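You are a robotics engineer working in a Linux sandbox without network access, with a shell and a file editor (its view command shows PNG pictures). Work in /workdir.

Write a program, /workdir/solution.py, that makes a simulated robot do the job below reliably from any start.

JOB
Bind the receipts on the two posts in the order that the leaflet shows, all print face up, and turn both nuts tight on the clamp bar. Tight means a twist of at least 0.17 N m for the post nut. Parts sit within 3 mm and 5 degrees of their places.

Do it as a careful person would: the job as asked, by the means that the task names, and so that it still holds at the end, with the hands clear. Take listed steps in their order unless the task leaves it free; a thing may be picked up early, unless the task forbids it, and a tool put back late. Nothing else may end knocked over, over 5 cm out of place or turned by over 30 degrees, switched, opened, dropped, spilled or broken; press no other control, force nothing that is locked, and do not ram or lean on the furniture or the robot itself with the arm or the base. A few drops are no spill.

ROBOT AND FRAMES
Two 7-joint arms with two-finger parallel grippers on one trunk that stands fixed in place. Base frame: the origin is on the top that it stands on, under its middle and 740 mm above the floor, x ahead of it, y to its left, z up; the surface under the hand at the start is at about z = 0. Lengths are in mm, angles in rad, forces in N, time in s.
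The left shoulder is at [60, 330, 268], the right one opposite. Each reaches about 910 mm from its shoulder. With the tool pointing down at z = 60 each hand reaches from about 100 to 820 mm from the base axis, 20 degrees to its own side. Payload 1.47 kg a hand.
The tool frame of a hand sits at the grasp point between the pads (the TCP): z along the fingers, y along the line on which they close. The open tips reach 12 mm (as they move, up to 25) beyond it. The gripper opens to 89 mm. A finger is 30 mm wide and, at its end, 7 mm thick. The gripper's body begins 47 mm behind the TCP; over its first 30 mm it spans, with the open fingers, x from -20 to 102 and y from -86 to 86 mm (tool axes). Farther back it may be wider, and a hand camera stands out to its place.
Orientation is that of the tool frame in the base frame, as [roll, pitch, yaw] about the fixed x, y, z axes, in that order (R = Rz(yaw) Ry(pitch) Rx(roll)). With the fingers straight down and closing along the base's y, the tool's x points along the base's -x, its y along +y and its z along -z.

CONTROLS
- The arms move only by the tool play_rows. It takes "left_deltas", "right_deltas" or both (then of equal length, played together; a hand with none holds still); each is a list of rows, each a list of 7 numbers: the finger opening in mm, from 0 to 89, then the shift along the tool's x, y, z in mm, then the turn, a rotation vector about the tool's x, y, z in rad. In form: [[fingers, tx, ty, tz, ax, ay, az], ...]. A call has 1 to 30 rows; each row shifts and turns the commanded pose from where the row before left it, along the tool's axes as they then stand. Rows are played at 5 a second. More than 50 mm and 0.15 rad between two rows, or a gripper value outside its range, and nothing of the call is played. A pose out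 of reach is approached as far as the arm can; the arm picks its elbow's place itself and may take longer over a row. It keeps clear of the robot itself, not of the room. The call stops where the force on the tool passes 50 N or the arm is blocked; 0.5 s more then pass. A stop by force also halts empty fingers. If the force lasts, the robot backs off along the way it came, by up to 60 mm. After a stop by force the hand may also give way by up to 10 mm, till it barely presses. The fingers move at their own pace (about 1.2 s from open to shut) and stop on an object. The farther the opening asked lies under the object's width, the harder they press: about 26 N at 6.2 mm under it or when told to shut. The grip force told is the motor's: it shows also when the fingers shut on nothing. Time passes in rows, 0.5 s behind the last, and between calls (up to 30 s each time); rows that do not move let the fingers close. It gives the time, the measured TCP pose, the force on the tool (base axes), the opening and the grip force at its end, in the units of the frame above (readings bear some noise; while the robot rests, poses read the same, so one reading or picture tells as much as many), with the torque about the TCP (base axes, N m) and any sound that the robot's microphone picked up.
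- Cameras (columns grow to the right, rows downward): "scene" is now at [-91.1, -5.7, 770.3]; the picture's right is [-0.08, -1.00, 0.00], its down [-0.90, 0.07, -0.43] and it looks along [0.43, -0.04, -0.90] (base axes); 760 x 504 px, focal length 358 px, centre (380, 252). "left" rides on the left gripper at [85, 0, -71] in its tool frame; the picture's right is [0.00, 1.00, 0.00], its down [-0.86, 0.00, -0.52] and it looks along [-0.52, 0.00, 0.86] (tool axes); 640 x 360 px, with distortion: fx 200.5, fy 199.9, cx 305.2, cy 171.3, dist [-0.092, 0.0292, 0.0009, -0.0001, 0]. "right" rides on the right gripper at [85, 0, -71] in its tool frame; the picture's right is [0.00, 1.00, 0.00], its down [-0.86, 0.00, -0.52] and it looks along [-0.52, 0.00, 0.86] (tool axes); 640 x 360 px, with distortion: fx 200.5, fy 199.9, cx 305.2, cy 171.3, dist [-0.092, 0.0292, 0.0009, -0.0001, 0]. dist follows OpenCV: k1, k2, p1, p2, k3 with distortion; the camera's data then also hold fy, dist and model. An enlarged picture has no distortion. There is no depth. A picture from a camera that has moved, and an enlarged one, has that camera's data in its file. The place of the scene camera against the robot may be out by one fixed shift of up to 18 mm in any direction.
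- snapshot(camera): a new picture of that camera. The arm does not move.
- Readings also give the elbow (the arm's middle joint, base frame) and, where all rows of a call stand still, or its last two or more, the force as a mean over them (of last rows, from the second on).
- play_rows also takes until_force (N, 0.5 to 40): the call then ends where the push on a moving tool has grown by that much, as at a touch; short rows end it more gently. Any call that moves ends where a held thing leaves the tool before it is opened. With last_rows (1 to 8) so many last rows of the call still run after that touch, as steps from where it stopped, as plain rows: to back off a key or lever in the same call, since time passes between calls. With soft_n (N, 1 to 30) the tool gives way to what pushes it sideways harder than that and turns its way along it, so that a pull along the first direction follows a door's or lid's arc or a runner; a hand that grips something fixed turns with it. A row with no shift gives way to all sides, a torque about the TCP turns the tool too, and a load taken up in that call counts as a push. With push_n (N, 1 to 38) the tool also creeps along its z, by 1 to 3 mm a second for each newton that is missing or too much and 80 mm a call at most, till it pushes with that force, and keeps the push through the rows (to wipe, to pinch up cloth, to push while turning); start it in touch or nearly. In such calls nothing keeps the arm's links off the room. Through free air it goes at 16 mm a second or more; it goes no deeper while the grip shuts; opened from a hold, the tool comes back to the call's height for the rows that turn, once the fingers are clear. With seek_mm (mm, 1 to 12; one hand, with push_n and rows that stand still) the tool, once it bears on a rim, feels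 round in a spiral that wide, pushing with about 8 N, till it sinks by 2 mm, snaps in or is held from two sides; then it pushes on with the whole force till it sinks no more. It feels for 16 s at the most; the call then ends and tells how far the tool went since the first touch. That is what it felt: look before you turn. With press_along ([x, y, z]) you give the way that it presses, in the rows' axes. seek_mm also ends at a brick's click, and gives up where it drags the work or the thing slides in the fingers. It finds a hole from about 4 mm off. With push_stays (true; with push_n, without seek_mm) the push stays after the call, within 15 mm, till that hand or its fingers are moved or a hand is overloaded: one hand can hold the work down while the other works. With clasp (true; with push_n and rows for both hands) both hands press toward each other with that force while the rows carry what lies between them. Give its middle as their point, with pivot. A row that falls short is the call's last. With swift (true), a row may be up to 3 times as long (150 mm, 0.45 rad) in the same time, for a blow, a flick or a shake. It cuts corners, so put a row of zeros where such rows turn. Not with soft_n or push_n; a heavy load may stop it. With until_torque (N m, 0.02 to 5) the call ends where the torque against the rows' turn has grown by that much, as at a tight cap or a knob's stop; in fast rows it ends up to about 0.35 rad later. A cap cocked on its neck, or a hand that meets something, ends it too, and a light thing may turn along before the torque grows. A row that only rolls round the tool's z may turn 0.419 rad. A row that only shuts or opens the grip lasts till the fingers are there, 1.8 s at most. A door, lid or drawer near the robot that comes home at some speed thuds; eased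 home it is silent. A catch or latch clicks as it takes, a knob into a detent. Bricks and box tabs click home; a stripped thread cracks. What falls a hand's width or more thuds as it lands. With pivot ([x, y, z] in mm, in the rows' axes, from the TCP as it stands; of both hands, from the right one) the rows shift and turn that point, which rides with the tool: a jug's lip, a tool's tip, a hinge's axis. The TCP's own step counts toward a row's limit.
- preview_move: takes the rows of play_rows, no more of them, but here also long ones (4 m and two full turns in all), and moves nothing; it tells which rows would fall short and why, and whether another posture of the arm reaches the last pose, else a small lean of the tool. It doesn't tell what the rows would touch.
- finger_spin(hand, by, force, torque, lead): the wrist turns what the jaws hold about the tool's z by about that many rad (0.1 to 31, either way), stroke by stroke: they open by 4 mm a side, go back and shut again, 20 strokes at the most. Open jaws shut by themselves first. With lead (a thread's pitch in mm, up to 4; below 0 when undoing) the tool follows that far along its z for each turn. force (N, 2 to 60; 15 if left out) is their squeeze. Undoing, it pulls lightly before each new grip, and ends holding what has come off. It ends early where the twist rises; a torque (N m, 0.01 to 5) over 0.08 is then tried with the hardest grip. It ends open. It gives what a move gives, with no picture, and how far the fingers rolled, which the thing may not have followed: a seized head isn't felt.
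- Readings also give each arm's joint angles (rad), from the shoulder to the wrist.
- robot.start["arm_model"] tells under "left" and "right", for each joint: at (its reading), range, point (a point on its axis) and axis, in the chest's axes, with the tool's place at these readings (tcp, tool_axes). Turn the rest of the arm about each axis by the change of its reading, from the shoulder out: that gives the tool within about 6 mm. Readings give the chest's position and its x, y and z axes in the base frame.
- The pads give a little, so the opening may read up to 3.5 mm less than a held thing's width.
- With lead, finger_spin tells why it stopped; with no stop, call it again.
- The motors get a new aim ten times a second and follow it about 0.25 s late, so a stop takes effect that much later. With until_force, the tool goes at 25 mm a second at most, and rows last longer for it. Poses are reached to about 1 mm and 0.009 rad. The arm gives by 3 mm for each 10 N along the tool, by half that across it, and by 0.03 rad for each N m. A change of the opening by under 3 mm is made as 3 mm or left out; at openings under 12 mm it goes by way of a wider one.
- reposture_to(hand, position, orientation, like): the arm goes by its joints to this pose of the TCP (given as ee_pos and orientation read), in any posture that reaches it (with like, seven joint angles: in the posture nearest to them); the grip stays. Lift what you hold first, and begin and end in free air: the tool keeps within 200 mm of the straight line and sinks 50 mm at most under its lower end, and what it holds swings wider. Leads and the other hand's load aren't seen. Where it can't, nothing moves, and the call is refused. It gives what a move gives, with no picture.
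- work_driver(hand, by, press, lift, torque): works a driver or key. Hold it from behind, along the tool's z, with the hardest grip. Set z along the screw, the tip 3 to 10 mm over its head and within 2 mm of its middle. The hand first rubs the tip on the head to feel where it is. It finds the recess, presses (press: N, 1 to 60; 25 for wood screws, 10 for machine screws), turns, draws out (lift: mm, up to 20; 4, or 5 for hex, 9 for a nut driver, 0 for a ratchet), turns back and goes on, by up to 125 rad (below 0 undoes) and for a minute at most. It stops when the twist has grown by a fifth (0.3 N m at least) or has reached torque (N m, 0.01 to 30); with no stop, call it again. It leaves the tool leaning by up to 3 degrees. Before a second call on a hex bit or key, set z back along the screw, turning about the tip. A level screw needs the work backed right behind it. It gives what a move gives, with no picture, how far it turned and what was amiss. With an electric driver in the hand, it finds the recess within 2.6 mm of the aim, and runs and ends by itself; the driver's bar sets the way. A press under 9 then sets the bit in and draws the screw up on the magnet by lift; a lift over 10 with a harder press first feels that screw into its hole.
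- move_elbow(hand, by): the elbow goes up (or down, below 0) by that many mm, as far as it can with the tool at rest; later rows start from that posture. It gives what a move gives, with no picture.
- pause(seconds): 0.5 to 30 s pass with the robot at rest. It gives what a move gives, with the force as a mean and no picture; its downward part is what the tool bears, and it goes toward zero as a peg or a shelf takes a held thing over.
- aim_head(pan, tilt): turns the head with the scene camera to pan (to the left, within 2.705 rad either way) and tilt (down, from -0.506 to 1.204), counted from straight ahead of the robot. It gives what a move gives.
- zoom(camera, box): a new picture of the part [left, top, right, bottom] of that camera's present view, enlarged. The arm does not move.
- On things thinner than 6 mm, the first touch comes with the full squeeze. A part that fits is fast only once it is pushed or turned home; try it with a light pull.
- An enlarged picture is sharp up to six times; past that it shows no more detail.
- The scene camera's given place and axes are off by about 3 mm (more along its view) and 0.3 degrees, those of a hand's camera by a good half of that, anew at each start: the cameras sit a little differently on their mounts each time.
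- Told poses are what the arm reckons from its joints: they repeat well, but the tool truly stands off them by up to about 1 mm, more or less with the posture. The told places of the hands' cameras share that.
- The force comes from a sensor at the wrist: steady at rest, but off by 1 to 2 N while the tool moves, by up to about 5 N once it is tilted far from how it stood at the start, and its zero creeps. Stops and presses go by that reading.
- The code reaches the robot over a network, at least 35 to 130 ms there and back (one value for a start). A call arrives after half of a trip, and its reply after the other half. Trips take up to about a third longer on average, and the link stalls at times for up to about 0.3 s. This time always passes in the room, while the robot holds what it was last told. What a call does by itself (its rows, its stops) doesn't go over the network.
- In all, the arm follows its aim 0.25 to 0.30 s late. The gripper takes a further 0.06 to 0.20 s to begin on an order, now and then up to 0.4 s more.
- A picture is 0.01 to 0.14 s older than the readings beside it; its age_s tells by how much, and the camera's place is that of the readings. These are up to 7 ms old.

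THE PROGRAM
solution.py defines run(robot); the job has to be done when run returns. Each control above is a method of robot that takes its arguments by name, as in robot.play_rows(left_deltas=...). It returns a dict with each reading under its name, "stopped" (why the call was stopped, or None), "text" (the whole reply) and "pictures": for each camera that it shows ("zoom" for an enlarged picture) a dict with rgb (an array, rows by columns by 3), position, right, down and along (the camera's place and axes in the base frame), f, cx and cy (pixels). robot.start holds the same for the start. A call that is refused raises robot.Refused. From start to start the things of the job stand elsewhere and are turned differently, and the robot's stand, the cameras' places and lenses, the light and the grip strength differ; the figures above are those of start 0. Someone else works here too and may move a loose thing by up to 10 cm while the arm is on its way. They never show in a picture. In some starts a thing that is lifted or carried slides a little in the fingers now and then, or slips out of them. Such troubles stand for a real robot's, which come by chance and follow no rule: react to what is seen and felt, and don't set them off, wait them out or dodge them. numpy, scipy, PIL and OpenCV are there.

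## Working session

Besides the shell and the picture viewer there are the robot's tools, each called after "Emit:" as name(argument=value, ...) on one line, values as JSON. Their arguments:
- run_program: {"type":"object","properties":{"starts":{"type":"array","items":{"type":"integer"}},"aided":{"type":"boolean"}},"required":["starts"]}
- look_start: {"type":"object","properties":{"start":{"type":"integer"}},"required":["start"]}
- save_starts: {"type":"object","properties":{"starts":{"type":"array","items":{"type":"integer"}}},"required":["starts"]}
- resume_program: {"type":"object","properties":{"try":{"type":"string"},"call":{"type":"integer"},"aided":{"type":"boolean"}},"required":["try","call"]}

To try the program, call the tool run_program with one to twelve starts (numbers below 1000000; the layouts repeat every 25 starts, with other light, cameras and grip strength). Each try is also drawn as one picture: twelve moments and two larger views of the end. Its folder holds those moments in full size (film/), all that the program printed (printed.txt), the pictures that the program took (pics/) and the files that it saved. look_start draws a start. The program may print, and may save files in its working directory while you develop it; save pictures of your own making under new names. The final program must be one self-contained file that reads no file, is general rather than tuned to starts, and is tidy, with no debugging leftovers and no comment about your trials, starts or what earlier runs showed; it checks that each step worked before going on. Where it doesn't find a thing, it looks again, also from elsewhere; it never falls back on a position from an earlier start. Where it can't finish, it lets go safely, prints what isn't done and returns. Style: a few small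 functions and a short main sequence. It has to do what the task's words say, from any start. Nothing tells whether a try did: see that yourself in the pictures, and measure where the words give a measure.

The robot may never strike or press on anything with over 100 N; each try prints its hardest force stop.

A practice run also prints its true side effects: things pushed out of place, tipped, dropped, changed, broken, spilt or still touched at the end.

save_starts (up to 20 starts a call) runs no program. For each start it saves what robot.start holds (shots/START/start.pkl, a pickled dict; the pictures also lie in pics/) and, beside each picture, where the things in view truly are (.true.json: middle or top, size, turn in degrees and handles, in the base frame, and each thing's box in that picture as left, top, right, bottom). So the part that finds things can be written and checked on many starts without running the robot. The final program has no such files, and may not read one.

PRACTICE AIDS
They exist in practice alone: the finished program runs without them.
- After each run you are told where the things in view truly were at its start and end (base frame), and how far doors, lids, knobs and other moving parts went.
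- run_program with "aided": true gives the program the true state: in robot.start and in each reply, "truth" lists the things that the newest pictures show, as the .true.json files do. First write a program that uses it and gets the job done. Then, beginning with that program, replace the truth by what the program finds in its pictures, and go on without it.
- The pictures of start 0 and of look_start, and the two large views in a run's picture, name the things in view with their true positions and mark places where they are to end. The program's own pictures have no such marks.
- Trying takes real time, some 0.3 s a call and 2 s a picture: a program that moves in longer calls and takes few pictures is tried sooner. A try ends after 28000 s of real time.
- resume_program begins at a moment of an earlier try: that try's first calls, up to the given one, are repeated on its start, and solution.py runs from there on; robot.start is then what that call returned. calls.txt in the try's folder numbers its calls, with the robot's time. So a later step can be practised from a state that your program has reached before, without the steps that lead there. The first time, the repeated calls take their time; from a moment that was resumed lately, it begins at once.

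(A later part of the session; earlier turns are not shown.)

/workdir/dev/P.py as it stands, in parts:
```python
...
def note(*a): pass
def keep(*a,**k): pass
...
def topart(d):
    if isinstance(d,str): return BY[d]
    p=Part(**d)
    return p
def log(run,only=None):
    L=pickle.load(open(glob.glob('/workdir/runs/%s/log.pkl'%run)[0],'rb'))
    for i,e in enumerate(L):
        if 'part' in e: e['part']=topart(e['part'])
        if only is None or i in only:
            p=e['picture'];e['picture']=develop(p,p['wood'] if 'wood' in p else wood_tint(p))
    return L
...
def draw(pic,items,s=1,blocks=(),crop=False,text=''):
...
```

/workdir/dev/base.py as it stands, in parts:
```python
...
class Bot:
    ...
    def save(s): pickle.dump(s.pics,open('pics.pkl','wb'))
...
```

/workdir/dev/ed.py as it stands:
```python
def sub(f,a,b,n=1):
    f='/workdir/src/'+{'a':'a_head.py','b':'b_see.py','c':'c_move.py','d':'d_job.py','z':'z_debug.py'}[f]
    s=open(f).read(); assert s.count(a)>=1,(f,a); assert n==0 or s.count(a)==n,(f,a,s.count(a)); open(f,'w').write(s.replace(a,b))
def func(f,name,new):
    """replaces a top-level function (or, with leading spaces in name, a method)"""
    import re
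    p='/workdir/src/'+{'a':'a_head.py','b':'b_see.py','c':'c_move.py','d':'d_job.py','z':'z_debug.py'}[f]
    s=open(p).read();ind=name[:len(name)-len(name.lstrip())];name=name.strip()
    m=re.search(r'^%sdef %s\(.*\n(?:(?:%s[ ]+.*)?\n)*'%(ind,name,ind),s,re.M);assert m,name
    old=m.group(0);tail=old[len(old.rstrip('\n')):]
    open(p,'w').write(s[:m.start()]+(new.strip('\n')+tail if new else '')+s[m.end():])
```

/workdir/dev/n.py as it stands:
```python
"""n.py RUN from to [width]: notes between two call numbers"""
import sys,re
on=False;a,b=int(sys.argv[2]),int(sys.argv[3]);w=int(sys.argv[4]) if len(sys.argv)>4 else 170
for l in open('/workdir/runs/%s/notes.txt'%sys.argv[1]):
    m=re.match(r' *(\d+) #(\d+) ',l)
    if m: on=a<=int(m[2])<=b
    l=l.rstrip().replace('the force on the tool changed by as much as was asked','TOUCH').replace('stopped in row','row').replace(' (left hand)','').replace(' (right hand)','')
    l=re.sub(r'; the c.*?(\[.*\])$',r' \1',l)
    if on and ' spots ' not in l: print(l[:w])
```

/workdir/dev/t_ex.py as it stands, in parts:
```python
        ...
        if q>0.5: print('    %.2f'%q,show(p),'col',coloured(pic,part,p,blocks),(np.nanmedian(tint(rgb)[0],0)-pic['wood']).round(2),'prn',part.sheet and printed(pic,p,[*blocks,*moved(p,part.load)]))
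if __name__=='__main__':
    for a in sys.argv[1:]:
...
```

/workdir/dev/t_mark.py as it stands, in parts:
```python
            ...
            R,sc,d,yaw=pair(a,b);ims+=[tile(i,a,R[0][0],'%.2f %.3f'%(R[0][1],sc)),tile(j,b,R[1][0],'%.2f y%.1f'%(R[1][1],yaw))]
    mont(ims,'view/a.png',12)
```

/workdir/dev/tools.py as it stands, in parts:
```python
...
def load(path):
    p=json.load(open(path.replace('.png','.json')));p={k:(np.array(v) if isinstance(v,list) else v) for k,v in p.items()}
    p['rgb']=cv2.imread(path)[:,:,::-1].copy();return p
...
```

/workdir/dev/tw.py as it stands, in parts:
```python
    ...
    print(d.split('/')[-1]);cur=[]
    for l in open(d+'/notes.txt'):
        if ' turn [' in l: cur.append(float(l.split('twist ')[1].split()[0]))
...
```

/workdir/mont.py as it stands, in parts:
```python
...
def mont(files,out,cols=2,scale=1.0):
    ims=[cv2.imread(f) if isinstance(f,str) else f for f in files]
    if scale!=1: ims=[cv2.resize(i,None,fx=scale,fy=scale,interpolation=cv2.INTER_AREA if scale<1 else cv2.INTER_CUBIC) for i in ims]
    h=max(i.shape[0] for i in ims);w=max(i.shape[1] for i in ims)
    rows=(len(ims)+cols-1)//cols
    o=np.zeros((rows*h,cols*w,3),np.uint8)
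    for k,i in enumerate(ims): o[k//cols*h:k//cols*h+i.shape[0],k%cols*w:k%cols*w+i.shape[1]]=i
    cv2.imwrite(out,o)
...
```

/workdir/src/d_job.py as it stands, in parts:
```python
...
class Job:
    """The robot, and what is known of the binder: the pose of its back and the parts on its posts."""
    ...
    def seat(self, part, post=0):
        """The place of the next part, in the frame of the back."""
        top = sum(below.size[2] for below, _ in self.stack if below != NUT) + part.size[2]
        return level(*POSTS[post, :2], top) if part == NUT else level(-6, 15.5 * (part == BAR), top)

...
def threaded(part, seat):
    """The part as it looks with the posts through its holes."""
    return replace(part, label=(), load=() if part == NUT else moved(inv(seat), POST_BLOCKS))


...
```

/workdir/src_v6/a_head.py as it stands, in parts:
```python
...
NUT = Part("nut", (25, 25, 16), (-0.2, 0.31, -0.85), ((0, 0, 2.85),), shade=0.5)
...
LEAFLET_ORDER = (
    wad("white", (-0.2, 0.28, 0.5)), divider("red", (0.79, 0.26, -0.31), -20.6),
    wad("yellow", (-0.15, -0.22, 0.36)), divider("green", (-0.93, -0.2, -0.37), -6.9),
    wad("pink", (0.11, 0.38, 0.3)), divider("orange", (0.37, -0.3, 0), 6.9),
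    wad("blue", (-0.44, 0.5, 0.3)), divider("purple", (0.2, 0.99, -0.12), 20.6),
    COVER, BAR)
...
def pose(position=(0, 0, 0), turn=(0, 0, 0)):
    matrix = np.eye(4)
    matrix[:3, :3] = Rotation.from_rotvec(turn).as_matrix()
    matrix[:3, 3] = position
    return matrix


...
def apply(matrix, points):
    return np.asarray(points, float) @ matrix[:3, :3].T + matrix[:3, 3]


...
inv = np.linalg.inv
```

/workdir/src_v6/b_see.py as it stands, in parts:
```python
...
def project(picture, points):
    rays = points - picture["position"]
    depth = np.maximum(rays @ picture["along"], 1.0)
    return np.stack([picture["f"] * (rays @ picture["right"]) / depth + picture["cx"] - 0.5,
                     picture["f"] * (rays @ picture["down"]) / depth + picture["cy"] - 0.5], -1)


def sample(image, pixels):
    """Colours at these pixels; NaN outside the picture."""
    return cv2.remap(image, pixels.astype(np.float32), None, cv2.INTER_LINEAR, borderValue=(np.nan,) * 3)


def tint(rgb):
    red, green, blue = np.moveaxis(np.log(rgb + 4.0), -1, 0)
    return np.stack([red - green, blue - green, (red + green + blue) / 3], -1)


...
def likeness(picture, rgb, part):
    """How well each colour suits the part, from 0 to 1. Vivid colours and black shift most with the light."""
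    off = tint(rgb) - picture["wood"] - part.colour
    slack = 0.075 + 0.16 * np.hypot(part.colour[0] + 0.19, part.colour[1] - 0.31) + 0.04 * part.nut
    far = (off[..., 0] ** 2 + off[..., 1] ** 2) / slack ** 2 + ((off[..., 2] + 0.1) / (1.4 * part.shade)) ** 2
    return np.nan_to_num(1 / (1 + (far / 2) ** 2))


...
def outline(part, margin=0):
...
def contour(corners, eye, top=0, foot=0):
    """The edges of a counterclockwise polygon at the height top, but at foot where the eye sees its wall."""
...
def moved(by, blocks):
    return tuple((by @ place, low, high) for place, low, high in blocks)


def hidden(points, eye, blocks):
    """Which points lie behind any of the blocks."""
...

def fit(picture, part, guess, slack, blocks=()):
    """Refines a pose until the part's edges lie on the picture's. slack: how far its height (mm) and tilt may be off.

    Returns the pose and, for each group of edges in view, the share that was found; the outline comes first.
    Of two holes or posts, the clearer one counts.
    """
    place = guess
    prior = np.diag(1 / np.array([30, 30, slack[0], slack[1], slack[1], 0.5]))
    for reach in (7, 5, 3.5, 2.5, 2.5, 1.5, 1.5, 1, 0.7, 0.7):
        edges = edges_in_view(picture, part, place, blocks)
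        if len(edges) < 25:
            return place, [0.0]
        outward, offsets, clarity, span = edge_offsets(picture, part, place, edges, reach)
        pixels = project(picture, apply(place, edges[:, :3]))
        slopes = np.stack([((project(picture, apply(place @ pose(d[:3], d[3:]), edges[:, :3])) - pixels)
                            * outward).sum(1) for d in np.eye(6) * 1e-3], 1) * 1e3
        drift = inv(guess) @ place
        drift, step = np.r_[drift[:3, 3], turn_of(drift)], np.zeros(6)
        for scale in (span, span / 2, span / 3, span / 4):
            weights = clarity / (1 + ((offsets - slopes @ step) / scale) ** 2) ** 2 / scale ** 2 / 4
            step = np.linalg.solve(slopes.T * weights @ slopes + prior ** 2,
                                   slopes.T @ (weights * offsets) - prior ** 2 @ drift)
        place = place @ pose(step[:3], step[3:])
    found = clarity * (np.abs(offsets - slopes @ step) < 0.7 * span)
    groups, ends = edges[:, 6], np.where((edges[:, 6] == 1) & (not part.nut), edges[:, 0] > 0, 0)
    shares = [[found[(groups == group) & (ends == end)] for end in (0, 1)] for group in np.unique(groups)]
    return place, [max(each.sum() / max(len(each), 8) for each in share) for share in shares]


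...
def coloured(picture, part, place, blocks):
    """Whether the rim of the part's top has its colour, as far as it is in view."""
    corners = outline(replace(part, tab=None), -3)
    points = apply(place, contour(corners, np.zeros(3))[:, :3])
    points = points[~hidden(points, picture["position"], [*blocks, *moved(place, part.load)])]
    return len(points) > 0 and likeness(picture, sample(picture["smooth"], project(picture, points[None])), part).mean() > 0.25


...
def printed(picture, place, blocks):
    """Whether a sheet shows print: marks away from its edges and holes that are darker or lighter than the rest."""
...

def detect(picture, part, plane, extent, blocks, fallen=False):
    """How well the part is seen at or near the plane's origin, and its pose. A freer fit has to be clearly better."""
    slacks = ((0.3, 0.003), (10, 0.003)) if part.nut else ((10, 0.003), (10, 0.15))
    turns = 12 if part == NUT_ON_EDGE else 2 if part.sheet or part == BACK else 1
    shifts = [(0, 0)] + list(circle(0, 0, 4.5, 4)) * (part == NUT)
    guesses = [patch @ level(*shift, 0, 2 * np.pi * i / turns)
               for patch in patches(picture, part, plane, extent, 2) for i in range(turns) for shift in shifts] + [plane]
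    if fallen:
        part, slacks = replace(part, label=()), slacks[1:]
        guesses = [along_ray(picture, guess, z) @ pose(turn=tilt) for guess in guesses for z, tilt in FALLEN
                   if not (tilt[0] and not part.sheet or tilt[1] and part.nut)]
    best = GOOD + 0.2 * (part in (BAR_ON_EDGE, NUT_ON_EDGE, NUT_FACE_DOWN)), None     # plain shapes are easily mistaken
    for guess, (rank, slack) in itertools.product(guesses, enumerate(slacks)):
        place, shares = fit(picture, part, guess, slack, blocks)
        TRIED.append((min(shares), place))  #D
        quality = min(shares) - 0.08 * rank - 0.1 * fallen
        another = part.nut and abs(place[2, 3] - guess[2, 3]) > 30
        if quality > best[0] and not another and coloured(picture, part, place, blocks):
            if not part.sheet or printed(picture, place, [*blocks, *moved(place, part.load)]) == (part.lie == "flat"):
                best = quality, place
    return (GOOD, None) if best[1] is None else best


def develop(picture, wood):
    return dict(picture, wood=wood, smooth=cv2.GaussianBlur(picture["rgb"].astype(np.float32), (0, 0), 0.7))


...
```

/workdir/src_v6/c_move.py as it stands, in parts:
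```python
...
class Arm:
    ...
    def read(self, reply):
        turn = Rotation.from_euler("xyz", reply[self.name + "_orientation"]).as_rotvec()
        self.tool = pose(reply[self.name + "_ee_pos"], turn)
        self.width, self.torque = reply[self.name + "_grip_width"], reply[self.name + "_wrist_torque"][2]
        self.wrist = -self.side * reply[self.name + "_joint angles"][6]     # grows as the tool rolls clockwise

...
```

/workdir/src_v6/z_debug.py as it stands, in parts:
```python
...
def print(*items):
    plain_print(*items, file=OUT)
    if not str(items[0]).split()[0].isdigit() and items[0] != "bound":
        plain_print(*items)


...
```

```bash
cd /workdir && for a in "222 484 525" "224 388 505" "224 548 580"; do set -- $a; echo "== $1"; python dev/n.py 051_start$1 $2 $3 150 | grep -v "survey\|sink\|pinpoint \|resync"; done
```

```text
== 222
 573 #487   ! left [296.9 25.8 92.5 y101.2 t0.4] w 55.10 F [-0.1, -1.0, 0.9] row 2: TOUCH []
 573 #487 lower: left 31.91
 574 #488   ! left [296.8 25.6 91.9 y101.2 t0.4] w 54.80 F [-0.4, -1.3, 0.0] row 2: TOUCH []
 574 #488 pushed: left 31.31
 594 #489   ! left [289.9 26.1 58.9 y99.7 t0.5] w 54.80 F [1.2, -1.6, 6.5]  ['the left tool went since the first touch: [-6.7, 0.7, -0.6]']
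 594 #489 sought: left -1.69
 599 #494 examine pink wad flat 1.00 [289.3 27.5 47.8 y99.7 t0.1] [] 152
 599 #495 posts [0.44 1.  ] 0.50 [295.2 33.8 10.1 y100.8 t0.0] 153
Setback: the pink wad does not lie in its seat
 612 #504 examine pink wad flat 1.00 [290.7 27.4 47.8 y-80.4 t0.1] [] 156
 612 #505 posts [1.   0.96] 0.96 [290.1 33.2 9.0 y99.6 t0.0] 157
 612 #506 examine pink wad flat 1.00 [290.3 26.9 47.6 y-80.4 t0.1] [] 158
 612 #506 on posts pink wad [-0.2 0.9 -0.4 y-180.0 t0.1]
 618 #510 examine pink wad flat 0.66 [288.5 24.8 40.9 y-80.1 t1.5] [] 160
 631 #513 examine pink wad flat 0.88 [290.5 27.5 48.3 y99.7 t0.1] [] 161
 631 #515 choose left [3.14 0.   0.  ] 1.01
 633 #517 examine pink wad flat 0.75 [290.1 28.5 47.8 y99.7 t0.1] [] 162
 642 #521 take pink wad [290.2 28.5 59.8 y-80.3 t0.1] short -1.58 [0.17 0.39 0.53] width 54.80
== 224
 446 #388   ! right [334.6 -267.2 96.0 y-179.8 t14.5] w 55.00 F [-0.3, 0.8, 0.1] row 3: TOUCH; the  []
 446 #388 pushed: left 18.25
 454 #389   ! right [334.3 -268.6 76.4 y-179.4 t14.5] w 55.00 F [0.0, 1.5, 1.0] row 3: it sank and bears again, or is held from two sides ['the right 
 454 #389 sought: left -1.35
 458 #394 examine blue wad flat 0.99 [329.6 -269.3 61.4 y-179.2 t0.1] [] 119
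 458 #395 posts [1.   0.99] 0.99 [335.2 -268.8 9.4 y0.9 t0.0] 120
 458 #396 examine blue wad flat 1.00 [329.8 -269.2 61.6 y-179.2 t0.1] [] 121
 458 #396 on posts blue wad [0.6 -0.3 -0.3 y179.9 t0.1]
Setback: the blue wad does not lie in its seat
 472 #404 examine blue wad flat 1.00 [328.7 -268.2 61.5 y1.0 t0.1] [] 124
 472 #405 posts [0.98 1.  ] 0.98 [333.6 -267.9 10.0 y1.0 t0.0] 125
 472 #406 examine blue wad flat 0.99 [328.4 -267.8 61.0 y1.0 t0.1] [] 126
 472 #406 on posts blue wad [0.8 0.1 -1.5 y-0.1 t0.1]
 476 #410 examine purple divider flat 0.69 [362.9 -465.8 1.4 y-92.9 t0.1] [] 128
 476 #412 choose right [0 0 0] 0.98
 482 #414 examine purple divider flat 1.00 [356.0 -475.8 14.1 y-92.5 t0.1] [] 129
 491 #418 take purple divider [356.0 -475.8 30.1 y-92.5 t0.1] short -2.95 [-0.2   0.27 -0.2 ] width 55.00
 497 #424 in hand [0.95 1.  ] [-0.2 -0.7 -0.9 y0.5 t0.3] 130
 497 #425 examine blue wad flat 1.00 [328.5 -268.3 61.6 y1.0 t0.1] [] 131
 497 #426 posts [1.   0.96] 0.96 [333.7 -268.3 9.3 y1.4 t0.0] 132
 497 #428 pinpointed binder back 0.9948 [0.1 -0.2 0.7 y-0.3 t0.0]
 500 #430 in hand [0.95 1.  ] [0.1 -0.1 -0.0 y-0.0 t0.1] 135
 500 #432 pinpointed purple divider 0.9939 [0.2 -0.1 0.5 y0.0 t0.0]
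 506 #437 engage: left -0.54
 506 #438 in hand [0.89 0.74] [-0.2 0.2 -0.4 y-0.0 t0.8] 138
 509 #441 lower: left 1.16
 514 #446 examine purple divider flat 0.91 [327.7 -267.0 67.4 y1.2 t4.4] [] 139
 514 #447 posts [1. 1.] 1.00 [333.9 -268.3 9.8 y1.0 t0.0] 140
 514 #448 examine purple divider flat 0.91 [327.7 -267.5 68.3 y0.7 t4.0] [] 141
 514 #448 on posts purple divider [-0.2 0.9 4.5 y-0.3 t4.0]
Setback: the purple divider does not lie in its seat
 523 #456 examine purple divider flat 0.90 [328.1 -267.2 67.8 y1.0 t4.2] [] 144
 523 #457 posts [0.96 1.  ] 0.96 [334.3 -268.4 10.3 y1.0 t0.0] 145
 523 #458 examine purple divider flat 0.92 [328.2 -267.2 67.7 y1.1 t4.3] [] 146
 523 #458 on posts purple divider [-0.0 1.4 3.4 y0.1 t4.4]
 523 #460 choose right [0.   0.   0.25] 0.71
 526 #462 examine purple divider flat 0.92 [328.1 -268.1 67.4 y1.0 t4.3] [] 147
 534 #466 take purple divider [324.4 -267.9 91.3 y1.1 t10.1] short -3.12 [-0.1   0.04 -0.13] width 48.00
 536 #470 choose right [ 0.   25.    0.25] 1.76
 538 #472 examine purple divider flat 0.88 [328.0 -269.3 64.4 y1.1 t1.4] [] 148
 546 #476 take purple divider [347.0 -269.1 88.4 y1.0 t15.7] short -2.99 [ 0.62 -0.59 -0.66] width 48.40
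 549 #480 choose right [ 3.14 25.    0.25] 2.00
 555 #482 examine purple divider flat 0.88 [327.6 -267.0 63.0 y0.7 t1.4] [] 149
 563 #486 take purple divider [307.4 -267.4 86.0 y-179.2 t13.0] short -3.05 [ 0.14 -0.41 -0.37] width 55.00
 564 #487 lower: left -0.23
 568 #492 examine purple divider flat 0.98 [328.1 -267.3 63.1 y1.1 t0.1] [] 150
 568 #493 posts [1. 1.] 1.00 [335.2 -267.4 10.5 y1.4 t0.1] 151
 568 #494 examine purple divider flat 1.00 [328.1 -267.0 63.2 y1.1 t0.1] [] 152
 568 #494 on posts purple divider [-1.0 0.5 -1.4 y-0.2 t0.1]
 576 #498 examine cover flat 1.00 [147.5 120.0 -0.9 y-45.8 t0.1] [] 154
 576 #500 choose left [3.14 0.   0.25] 0.93
 586 #503 examine cover flat 1.00 [146.3 106.0 2.7 y-45.8 t0.0] [] 155
 592 #505   ! left [148.8 102.5 22.7 y134.1 t14.4] w 67.10 F [-0.6, 1.3, 2.4] row 4: TOUCH []
== 224
 636 #551 choose right [3.14 0.   0.  ] 2.82
 642 #553 examine clamp bar on edge 0.97 [394.2 -371.8 19.9 y4.1 t4.1] [] 173
 651 #557 take clamp bar [395.2 -370.9 37.8 y-175.9 t4.1] short -0.23 [0.55 0.52 0.17] width 9.00
 652 #558   ! right [396.2 -369.9 63.1 y-175.7 t4.0] w 1.20 F [0.1, 1.2, 0.3] row 4: the held thing left the tool []
Setback: the clamp bar slipped out
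 661 #564 examine cover flat 1.00 [332.9 -255.3 58.1 y1.2 t0.1] [] 175
 666 #567 examine cover flat 1.00 [329.5 -268.7 65.6 y1.2 t0.1] [] 176
 666 #568 posts [1. 1.] 1.00 [334.9 -268.2 9.9 y1.0 t0.0] 177
 668 #571 examine cover flat 0.99 [329.5 -268.7 65.4 y1.2 t0.1] [] 178
 668 #572 posts [0.98 1.  ] 0.98 [334.9 -268.6 9.8 y1.0 t0.0] 179
 668 #573 examine clamp bar flat 0.72 [335.8 -267.9 81.7 y1.3 t0.1] [] 180
 668 #573 on posts clamp bar [6.9 -14.8 5.9 y0.3 t0.1]
 674 #577 examine clamp bar flat 1.00 [403.1 -368.2 1.9 y19.7 t0.1] [] 182
 678 #580 examine clamp bar flat 1.00 [400.8 -381.7 8.5 y19.8 t0.0] [] 183
```

```bash
cd /workdir && cat > dev/e.py <<'EOF'
from ed import *
sub('b', '''def fit(picture, part, guess, slack, blocks=()):
    """Refines a pose until the part's edges lie on the picture's. slack: how far its height (mm) and tilt may be off.

    Returns the pose and, for each group of edges in view, the share that was found; the outline comes first.
    Of two holes or posts, the clearer one counts.
    """''', '''def fit(picture, part, guess, slack, blocks=(), within=7):
    """Refines a pose until the part's edges lie on the picture's, which are sought within so many mm of them.

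    slack tells how far its height and tilt may be off. Returns the pose and, for each group of edges in view,
    the share that was found; the outline comes first. Of two holes or posts, the clearer one counts.
    """''')
sub('b', "for reach in (7, 5, 3.5, 2.5, 2.5, 1.5, 1.5, 1, 0.7, 0.7):", "for reach in np.minimum(within, (7, 5, 3.5, 2.5, 2.5, 1.5, 1.5, 1, 0.7, 0.7)):")
sub('b', '''    points = points[~hidden(points, picture["position"], [*blocks, *moved(place, part.load)])]
    return len(points) > 0''', '''    points = points[~hidden(points, picture["position"], blocks)]
    return len(points) > 0''')
sub('b', '''def detect(picture, part, plane, extent, blocks, fallen=False):''', '''def looks_right(picture, part, place, blocks):
    blocks = [*blocks, *moved(place, part.load)]
    if part.sheet and printed(picture, place, blocks) != (part.lie == "flat"):
        return False
    return coloured(picture, part, place, blocks)


def lies_at(picture, part, place, blocks):
    """Whether the part is seen just at this pose."""
    found, shares = fit(picture, part, place, (1, 0.003), blocks, within=1.5)
    note("lies at", part.name, np.array(shares), inv(place) @ found, keep("seat", picture, part=part, place=place, blocks=blocks))  #D
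    return min(shares) > 0.7 and np.linalg.norm((found - place)[:3, 3]) < 3 and looks_right(picture, part, found, blocks)


def detect(picture, part, plane, extent, blocks, fallen=False):''')
sub('b', '''        if quality > best[0] and not another and coloured(picture, part, place, blocks):
            if not part.sheet or printed(picture, place, [*blocks, *moved(place, part.load)]) == (part.lie == "flat"):
                best = quality, place
''', '''        if quality > best[0] and not another and looks_right(picture, part, place, blocks):
            best = quality, place
''')
EOF
(cd dev && python e.py) && cat > dev/t_seat.py <<'EOF'
from P import *
from multiprocessing import Pool
def seats():
    job=Job.__new__(Job);job.stack=[];S=[]
    for p in LEAFLET_ORDER: S.append((p,job.seat(p)));job.stack.append(S[-1])
    return S+[(NUT,job.seat(NUT,i)) for i in (0,1)]
S=seats()
def test(pic,part,place,blocks):
    f,sh=fit(pic,part,place,(1,0.003),blocks,within=1.5)
    return min(sh),(inv(place)@f)[:3,3],looks_right(pic,part,f,blocks),lies_at(pic,part,place,blocks)
def one(d):
    L=pickle.load(open(d+'/log.pkl','rb'));out=[];lines=open(d+'/notes.txt').read().splitlines()
    for n,l in enumerate(lines):
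        if ' examine ' in l and n and ' posts [' in lines[n-1] and lines[n-1].split()[1][1:]==str(int(l.split()[1][1:])-1):
            i=int(l.split()[-1]);e=L[i];part=topart(e['part']);pic=develop(e['picture'],e['picture']['wood'])
            if not (part.load or part.nut): continue
            r=test(pic,part,e['place'],e['blocks']);nxt=lines[n+1].split('on posts')[-1][:60]
            out.append(('pos',d[-12:],i,part.name,*r,nxt))
            k=[p.name for p,_ in S].index(part.name)
            if k<10:
                for p2,s2 in S[k+1:k+2+(k==9)]:
                    r=test(pic,threaded(p2,s2),e['place']@inv(S[k][1])@s2,e['blocks']);out.append(('neg',d[-12:],i,p2.name,*r,''))
    return out
if __name__=='__main__':
    R=sum(Pool(2).map(one,sorted(glob.glob('/workdir/runs/'+sys.argv[1]))),[])
    for kind in ('pos','neg'):
        Q=[r for r in R if r[0]==kind];print(kind,len(Q),sum(bool(r[7]) for r in Q))
        for r in Q:
            if (kind=='pos' and not r[7]) or (kind=='neg' and (r[7] or r[4]>0.55)): print('  ',*r[1:4],'%.2f'%r[4],*r[5:])
    print('pos offsets',np.percentile([np.linalg.norm(r[5]) for r in R if r[0]=='pos' and r[7]],[50,90,99,100]))
EOF
cd dev && time python t_seat.py '05[01]_*'
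```

```text
pos 199 171
   050_start102 49 yellow wad 0.64 [-0.18 -2.01 -0.39] True False  yellow wad [-0.2 2.7 -0.9 y0.3 t0.1]
   050_start102 94 orange divider 0.57 [-0.7   1.29 -1.44] False False  345 #310 survey orange divider 95
   050_start139 149 blue wad 0.46 [0.22 0.8  0.06] False False  530 #519 survey blue wad 150
   050_start139 161 blue wad 0.46 [ 0.41  0.75 -0.02] False False  589 #614 survey blue wad 162
   051_start201 169 nut 0.62 [0.3  0.07 0.23] True False  nut [0.2 -1.1 1.4 y0.1 t0.0]
   051_start201 190 nut 0.62 [ 0.17 -0.81  0.12] True False  nut [0.1 -0.7 0.0 y-0.1 t0.0]
   051_start202 21 white wad 0.67 [ 0.25 -1.84 -0.16] True False  white wad [-1.3 -8.9 -18.2 y-0.4 t0.0]
   051_start202 109 orange divider 0.62 [-0.07  1.58 -0.19] True False  orange divider [-0.1 1.8 -0.5 y0.2 t1.7]
   051_start202 183 nut 0.70 [-0.49  2.78 -0.13] True False  nut [-0.5 2.8 -0.0 y0.2 t0.0]
   051_start208 101 orange divider 0.69 [ 0.47 -0.58 -0.84] True False  orange divider [0.5 -0.6 -1.3 y-0.7 t1.1]
   051_start208 181 nut 0.80 [ 0.21 -0.59 -0.11] False False Setback: the nut does not lie in its seat
   051_start208 192 nut 0.85 [ 0.31 -0.7  -0.13] False False Setback: the nut does not lie in its seat
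   051_start211 139 purple divider 0.72 [-0.4   0.09 -1.38] False False  purple divider [73.4 52.5 -3.9 y-13.3 t13.1]
   051_start211 202 nut 0.57 [-0.29 -1.09 -0.13] True False  nut [-0.3 -1.2 -0.0 y0.3 t0.0]
   051_start212 228 nut 0.12 [-0.5  -1.43  0.16] True False  986 #1003 survey nut 229
   051_start212 245 nut 0.62 [ 0.24 -0.98 -0.04] True False  nut [0.2 -1.0 -0.0 y0.2 t0.0]
   051_start216 179 nut 0.16 [-0.72 -1.38  0.13] False False  661 #596 survey nut 180
   051_start219 212 nut 0.19 [ 0.34 -0.28  0.03] False False  793 #694 survey nut 213
   051_start222 50 red divider 0.98 [ 0.31  0.3  -1.29] False False  170 #138 survey red divider 51
   051_start222 62 red divider 0.98 [ 0.15  0.15 -1.16] False False  222 #184 survey red divider 63
   051_start222 74 red divider 0.98 [ 0.19  0.08 -1.25] False False  289 #234 survey red divider 75
   051_start222 86 red divider 0.99 [-0.41  0.3  -0.98] False False  red divider [103.0 -68.9 -20.5 y8.8 t0.0]
   051_start222 124 green divider 0.84 [-0.76  1.66  0.91] False False  483 #403 survey green divider 125
   051_start223 182 nut 0.12 [-0.45 -1.47  0.12] False False  638 #636 survey nut 183
   051_start224 46 yellow wad 0.49 [ 0.28  0.94 -0.04] False False  190 #160 survey yellow wad 47
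   051_start224 141 purple divider 0.54 [-0.39 -0.5   0.35] True False  purple divider [-0.2 0.9 4.5 y-0.3 t4.0]
   051_start224 146 purple divider 0.52 [-0.38 -0.52  0.1 ] True False  purple divider [-0.0 1.4 3.4 y0.1 t4.4]
   051_start224 180 clamp bar 0.33 [ 0.39 -0.68  0.03] False False  clamp bar [6.9 -14.8 5.9 y0.3 t0.1]
neg 187 0
   050_start102 21 red divider 0.88 [-0.03 -0.73 -0.97] False False 
   050_start102 79 orange divider 0.91 [ 0.11 -0.28 -0.56] False False 
   050_start102 130 purple divider 0.89 [ 0.72 -0.92 -0.98] False False 
   050_start139 25 red divider 0.89 [-0.2  -0.39 -1.78] False False 
   050_start139 65 green divider 0.90 [ 0.24 -0.18 -1.52] False False 
   050_start139 115 orange divider 0.87 [ 0.47 -0.09 -1.98] False False 
   050_start139 136 blue wad 0.56 [-0.02 -0.35 -0.08] False False 
   050_start139 174 purple divider 0.91 [-0.44  0.67 -2.06] False False 
   050_start139 210 cover 0.62 [-0.18 -0.41 -0.56] False False 
   051_start201 21 red divider 0.89 [-0.25  0.3  -2.25] False False 
   051_start201 50 green divider 0.90 [ 0.57  0.24 -1.66] False False 
   051_start201 79 orange divider 0.90 [ 0.97  0.68 -2.04] False False 
   051_start201 106 purple divider 0.89 [ 0.48  0.26 -1.96] False False 
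   051_start202 32 red divider 0.90 [ 0.47  0.09 -2.08] False False 
   051_start202 60 green divider 0.60 [-0.81  1.77 -1.25] False False 
   051_start202 123 purple divider 0.89 [ 0.86  0.91 -1.95] False False 
   051_start206 21 red divider 0.84 [-0.49 -0.38 -1.51] False False 
   051_start206 50 green divider 0.93 [ 0.33 -0.08 -1.22] False False 
   051_start206 79 orange divider 0.89 [-0.52  0.1  -2.39] False False 
   051_start206 109 purple divider 0.77 [-0.41 -0.39 -2.2 ] False False 
   051_start208 51 green divider 0.58 [-0.84  1.82 -1.15] False False 
   051_start208 80 orange divider 0.63 [-1.1  -0.62 -1.66] False False 
   051_start208 115 purple divider 0.73 [-0.09  1.21 -2.03] False False 
   051_start211 42 red divider 0.88 [-0.13  0.52 -1.52] False False 
   051_start211 57 yellow wad 0.61 [ 1.3  -1.01  0.59] False False 
   051_start211 71 green divider 0.89 [-0.64 -0.72 -1.26] False False 
   051_start211 100 orange divider 0.89 [-0.15  0.21 -1.21] False False 
   051_start211 129 purple divider 0.89 [ 0.02  0.09 -1.27] False False 
   051_start211 139 cover 0.55 [-2.78 -0.31  0.11] False False 
   051_start212 38 red divider 0.76 [ 0.12  0.41 -1.5 ] False False 
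   051_start212 70 green divider 0.56 [-0.64 -0.23 -1.16] False False 
   051_start212 85 pink wad 0.56 [-0.77 -1.06 -0.16] False False 
   051_start212 99 orange divider 0.78 [ 0.73  0.12 -2.07] False False 
   051_start213 21 red divider 0.88 [ 0.37  0.39 -1.83] False False 
   051_start213 59 green divider 0.74 [-0.1   2.34  0.71] False False 
   051_start213 117 purple divider 0.59 [-0.74 -0.35 -1.28] False False 
   051_start216 21 red divider 0.59 [ 0.43 -0.04 -1.12] False False 
   051_start216 48 green divider 0.60 [ 0.63 -0.3  -1.33] False False 
   051_start216 82 orange divider 0.81 [ 0.51  0.66 -1.89] False False 
   051_start216 111 purple divider 0.87 [-0.18  0.48 -1.54] False False 
   051_start219 21 red divider 0.88 [ 0.68 -0.95 -1.4 ] False False 
   051_start219 51 green divider 0.88 [-0.32 -0.51 -1.61] False False 
   051_start219 80 orange divider 0.57 [-0.39  0.53 -1.24] False False 
   051_start219 109 purple divider 0.89 [ 0.43 -0.39 -1.07] False False 
   051_start222 34 red divider 0.97 [ 0.23  0.51 -1.21] False False 
   051_start222 50 yellow wad 0.59 [1.59 1.53 0.78] False False 
   051_start222 62 yellow wad 0.60 [1.39 1.37 0.87] False False 
   051_start222 74 yellow wad 0.58 [1.46 1.2  0.44] False False 
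   051_start222 86 yellow wad 0.57 [0.77 1.19 0.15] False False 
   051_start222 102 yellow wad 0.60 [1.17 0.93 0.58] False False 
   051_start222 114 green divider 0.76 [-0.67  1.69  0.78] False False 
   051_start222 173 orange divider 0.91 [-0.23  0.94 -0.92] False False 
   051_start222 202 purple divider 0.57 [ 0.37 -0.76 -1.18] False False 
   051_start223 21 red divider 0.88 [-0.01 -0.8  -1.16] False False 
   051_start223 36 yellow wad 0.63 [ 1.05 -1.58  1.04] False False 
   051_start223 51 green divider 0.89 [ 0.12 -0.4  -1.58] False False 
   051_start223 66 pink wad 0.57 [ 1.04 -1.46 -0.01] False False 
   051_start223 80 orange divider 0.91 [ 0.66 -0.92 -1.42] False False 
   051_start223 107 purple divider 0.88 [-0.26  0.22 -1.3 ] False False 
   051_start224 21 red divider 0.79 [ 0.2  -0.22 -1.17] False False 
   051_start224 61 green divider 0.72 [ 0.23 -0.25 -1.56] False False 
   051_start224 90 orange divider 0.72 [ 0.32  0.03 -1.16] False False 
   051_start224 121 purple divider 0.66 [ 0.66 -0.09 -0.86] False False 
   051_start224 146 cover 0.61 [-1.37 -0.59  0.79] False False 
pos offsets [0.97 1.67 2.66 2.9 ]
real	0m20.018s
user	0m33.314s
sys	0m2.602s
```

```bash
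cd /workdir && cat > dev/t_nutcol.py <<'EOF'
from P import *
from multiprocessing import Pool
def one(d):
    L=pickle.load(open(d+'/log.pkl','rb'));out=[]
    for i,e in enumerate(L):
        if e['tag']=='examine' and e['part']['name']=='nut' and e['part']['lie']=='flat':
            pic=develop(e['picture'],e['picture']['wood']);p=e['found']
            if p is None:
                p,sh=fit(pic,NUT,e['place'],(0.3,0.003),e['blocks'])
                if min(sh)<0.8: continue
            pts=apply(p,contour(outline(NUT,-3),np.zeros(3))[:,:3]);rgb=sample(pic['smooth'],project(pic,pts[None]))
            out.append([*(np.nanmedian(tint(rgb)[0],0)-pic['wood']),likeness(pic,rgb,NUT).mean(),pic['position'][2]>600,int(d.split('start')[-1]),i])
    return out
if __name__=='__main__':
    R=np.array(sum(Pool(2).map(one,sorted(glob.glob('/workdir/runs/'+sys.argv[1]))),[]));np.save('/tmp/nutcol.npy',R)
    for head in (0,1):
        Q=R[R[:,4]==head];print(head,len(Q));print(np.percentile(Q[:,:4],[0,2,10,50,90,98,100],axis=0));print(Q[np.argsort(Q[:,3])[:8]])
EOF
cd dev && python t_nutcol.py '0[45][18]_*'; cd ..; echo; grep -h "examine clamp bar" runs/0[345]*/notes.txt | grep -v None | awk '{q=($6=="flat")?$7:$8; print q}' | sort -n | uniq -c | tr '\n' ' '
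```

```text
0 182
[[-0.34  0.31 -1.23  0.22]
 [-0.29  0.32 -1.15  0.62]
 [-0.26  0.34 -0.98  0.85]
 [-0.23  0.35 -0.73  0.96]
 [-0.21  0.38 -0.51  0.99]
 [-0.19  0.4  -0.35  0.99]
 [-0.18  0.45 -0.21  1.  ]]
[[ -0.33   0.45  -0.21   0.22   0.   208.   181.  ]
 [ -0.34   0.45  -0.42   0.25   0.   208.   192.  ]
 [ -0.32   0.44  -0.27   0.26   0.   208.   204.  ]
 [ -0.28   0.4   -0.38   0.58   0.   117.   141.  ]
 [ -0.29   0.41  -1.14   0.64   0.   216.   207.  ]
 [ -0.29   0.4   -1.12   0.67   0.   146.   184.  ]
 [ -0.26   0.38  -0.4    0.69   0.   208.   218.  ]
 [ -0.27   0.39  -0.42   0.69   0.   110.   157.  ]]
1 95
[[-0.23  0.3  -0.87  0.73]
 [-0.23  0.3  -0.82  0.82]
 [-0.22  0.31 -0.76  0.91]
 [-0.21  0.33 -0.64  0.97]
 [-0.19  0.35 -0.42  0.99]
 [-0.18  0.36 -0.4   0.99]
 [-0.18  0.36 -0.34  0.99]]
[[ -0.22   0.34  -0.82   0.73   1.   128.   173.  ]
 [ -0.22   0.33  -0.83   0.77   1.   128.   157.  ]
 [ -0.2    0.34  -0.69   0.83   1.   213.   164.  ]
 [ -0.21   0.35  -0.69   0.83   1.   213.   187.  ]
 [ -0.2    0.33  -0.34   0.86   1.   208.   166.  ]
 [ -0.21   0.32  -0.36   0.88   1.   208.   167.  ]
 [ -0.18   0.3   -0.4    0.9    1.   117.   173.  ]
 [ -0.18   0.3   -0.4    0.91   1.   117.   144.  ]]

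      1 -453.1       1 -345.8       1 -319.6       1 -311.4       1 -309.9       1 -307.7       1 -189.0       1 -185.1       1 -106.6       1 -103.0       1 -95.7       1 -80.8       3 -80.7       1 -80.5       1 -71.4       1 -70.8       1 -5.9       1 -4.1       2 0.50      10 0.51       2 0.53       2 0.55       1 0.56       1 0.58       2 0.59       2 0.60       2 0.62       1 0.63       1 0.64       3 0.65       1 0.67       1 0.68       6 0.69       1 0.71       1 0.72       4 0.73       2 0.74       2 0.76       3 0.77       1 0.78       1 0.79       1 0.80       2 0.81       3 0.82       2 0.84       3 0.86       1 0.87       2 0.88       1 0.90       2 0.91       5 0.92       5 0.93       5 0.94       1 0.96       3 0.97       2 0.98       2 0.99      48 1.00       1 3.2       1 7.5       1 10.4       1 15.4       1 15.6       1 19.4       1 21.3       1 21.6       1 21.8       1 22.5       1 22.9       1 24.2       1 27.5       1 33.4       1 101.3       1 101.4       1 122.0       1 134.5       1 144.7       1 147.6       1 150.2       1 160.1       1 161.8       1 167.4       1 168.8       1 171.5       1 174.4       1 176.3       1 180.0       1 181.5       1 183.8       1 185.7       1 195.3 
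```

```bash
cd /workdir && cat > dev/t_bar.py <<'EOF'
from P import *
ims=[]
for d in sorted(glob.glob('/workdir/runs/0[345]*')):
    try: lines=open(d+'/notes.txt').read().splitlines()
    except OSError: continue
    I=[]
    for l in lines:
        m=re.search(r'examine (clamp bar|nut) (flat|on edge|face down) ([\d.]+) (\[.*?\]) .* (\d+)$',l)
        if m and 'None' not in l and float(m[3])<0.76: I.append((int(m[5]),m[3]))
    if not I: continue
    L=pickle.load(open(d+'/log.pkl','rb'))
    for i,q in I:
        e=L[i]
        if not e.get('fallen') or e['part']['name']!=sys.argv[1]: continue
        part=topart(e['part']);pic=develop(e['picture'],e['picture']['wood']);head=pic['position'][2]>600
        im=draw(pic,[(part,e['found'],1)],1,e['blocks']);c=project(pic,e['found'][:3,3]).astype(int);k=int(pic['f']/np.linalg.norm(e['found'][:3,3]-pic['position'])*(85 if 'bar' in part.name else 35))
        im=cv2.resize(cv2.getRectSubPix(im,(2*k,2*k),tuple(map(float,c))),(220,220));cv2.putText(im,'%s %d %s %s'%(d[-12:].replace('start',''),i,q,'H'*head),(2,14),0,.45,(0,255,255),1);ims.append(im)
print(len(ims));mont(ims,'view/a.png',8)
EOF
cd dev && python t_bar.py "clamp bar"
```

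```text
Traceback (most recent call last):
  File "/workdir/dev/t_bar.py", line 17, in <module>
    im=cv2.resize(cv2.getRectSubPix(im,(2*k,2*k),tuple(map(float,c))),(220,220));cv2.putText(im,'%s %d %s %s'%(d[-12:].replace('start',''),i,q,'H'*head),(2,14),0,.45,(0,255,255),1);ims.append(im)
                                                                                                                                               ~~~^~~~~
TypeError: can't multiply sequence by non-int of type 'numpy.bool'
```

View /workdir/view/a.png

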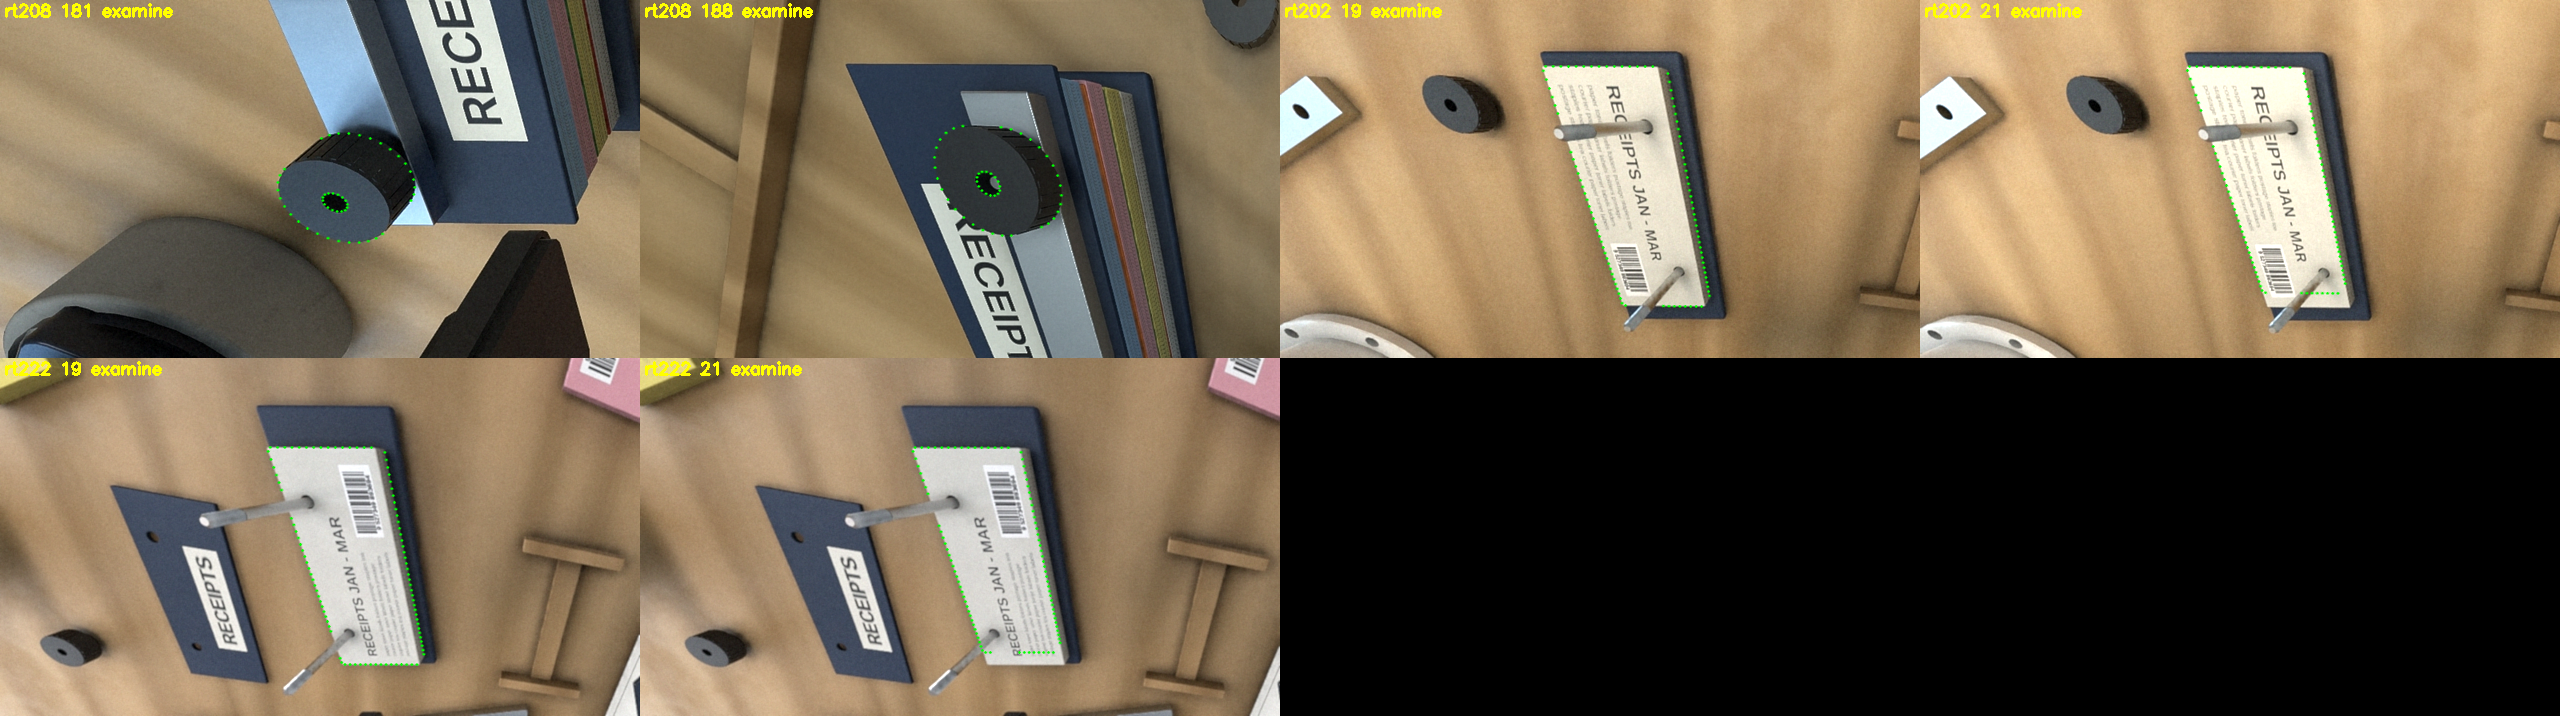

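```bash
cd /workdir/dev && sed -i "s/'H'\*head/'H'*int(head)/" t_bar.py && python t_bar.py "clamp bar"
```

```text
31
```

View /workdir/view/a.png

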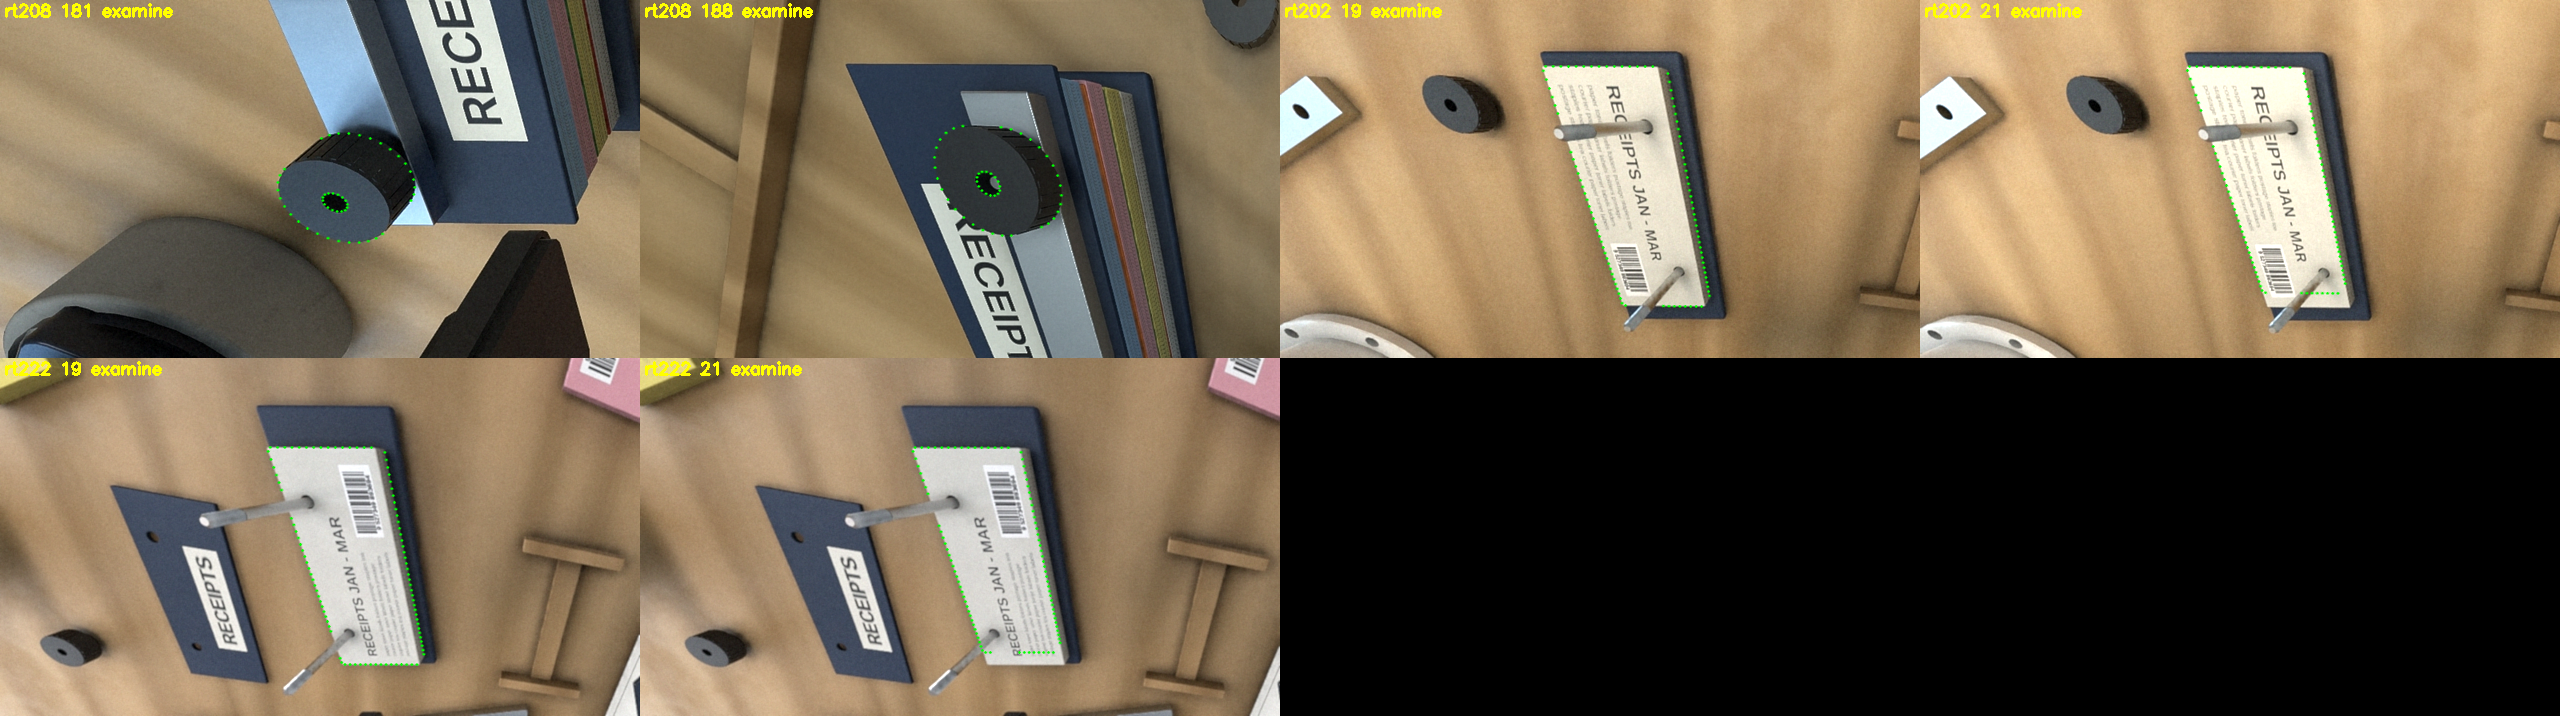

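```bash
cd /workdir && python dev/t_bar.py "clamp bar" && python -c "
import cv2;print(cv2.imread('view/a.png').shape)"
```

```text
31
(880, 1760, 3)
```

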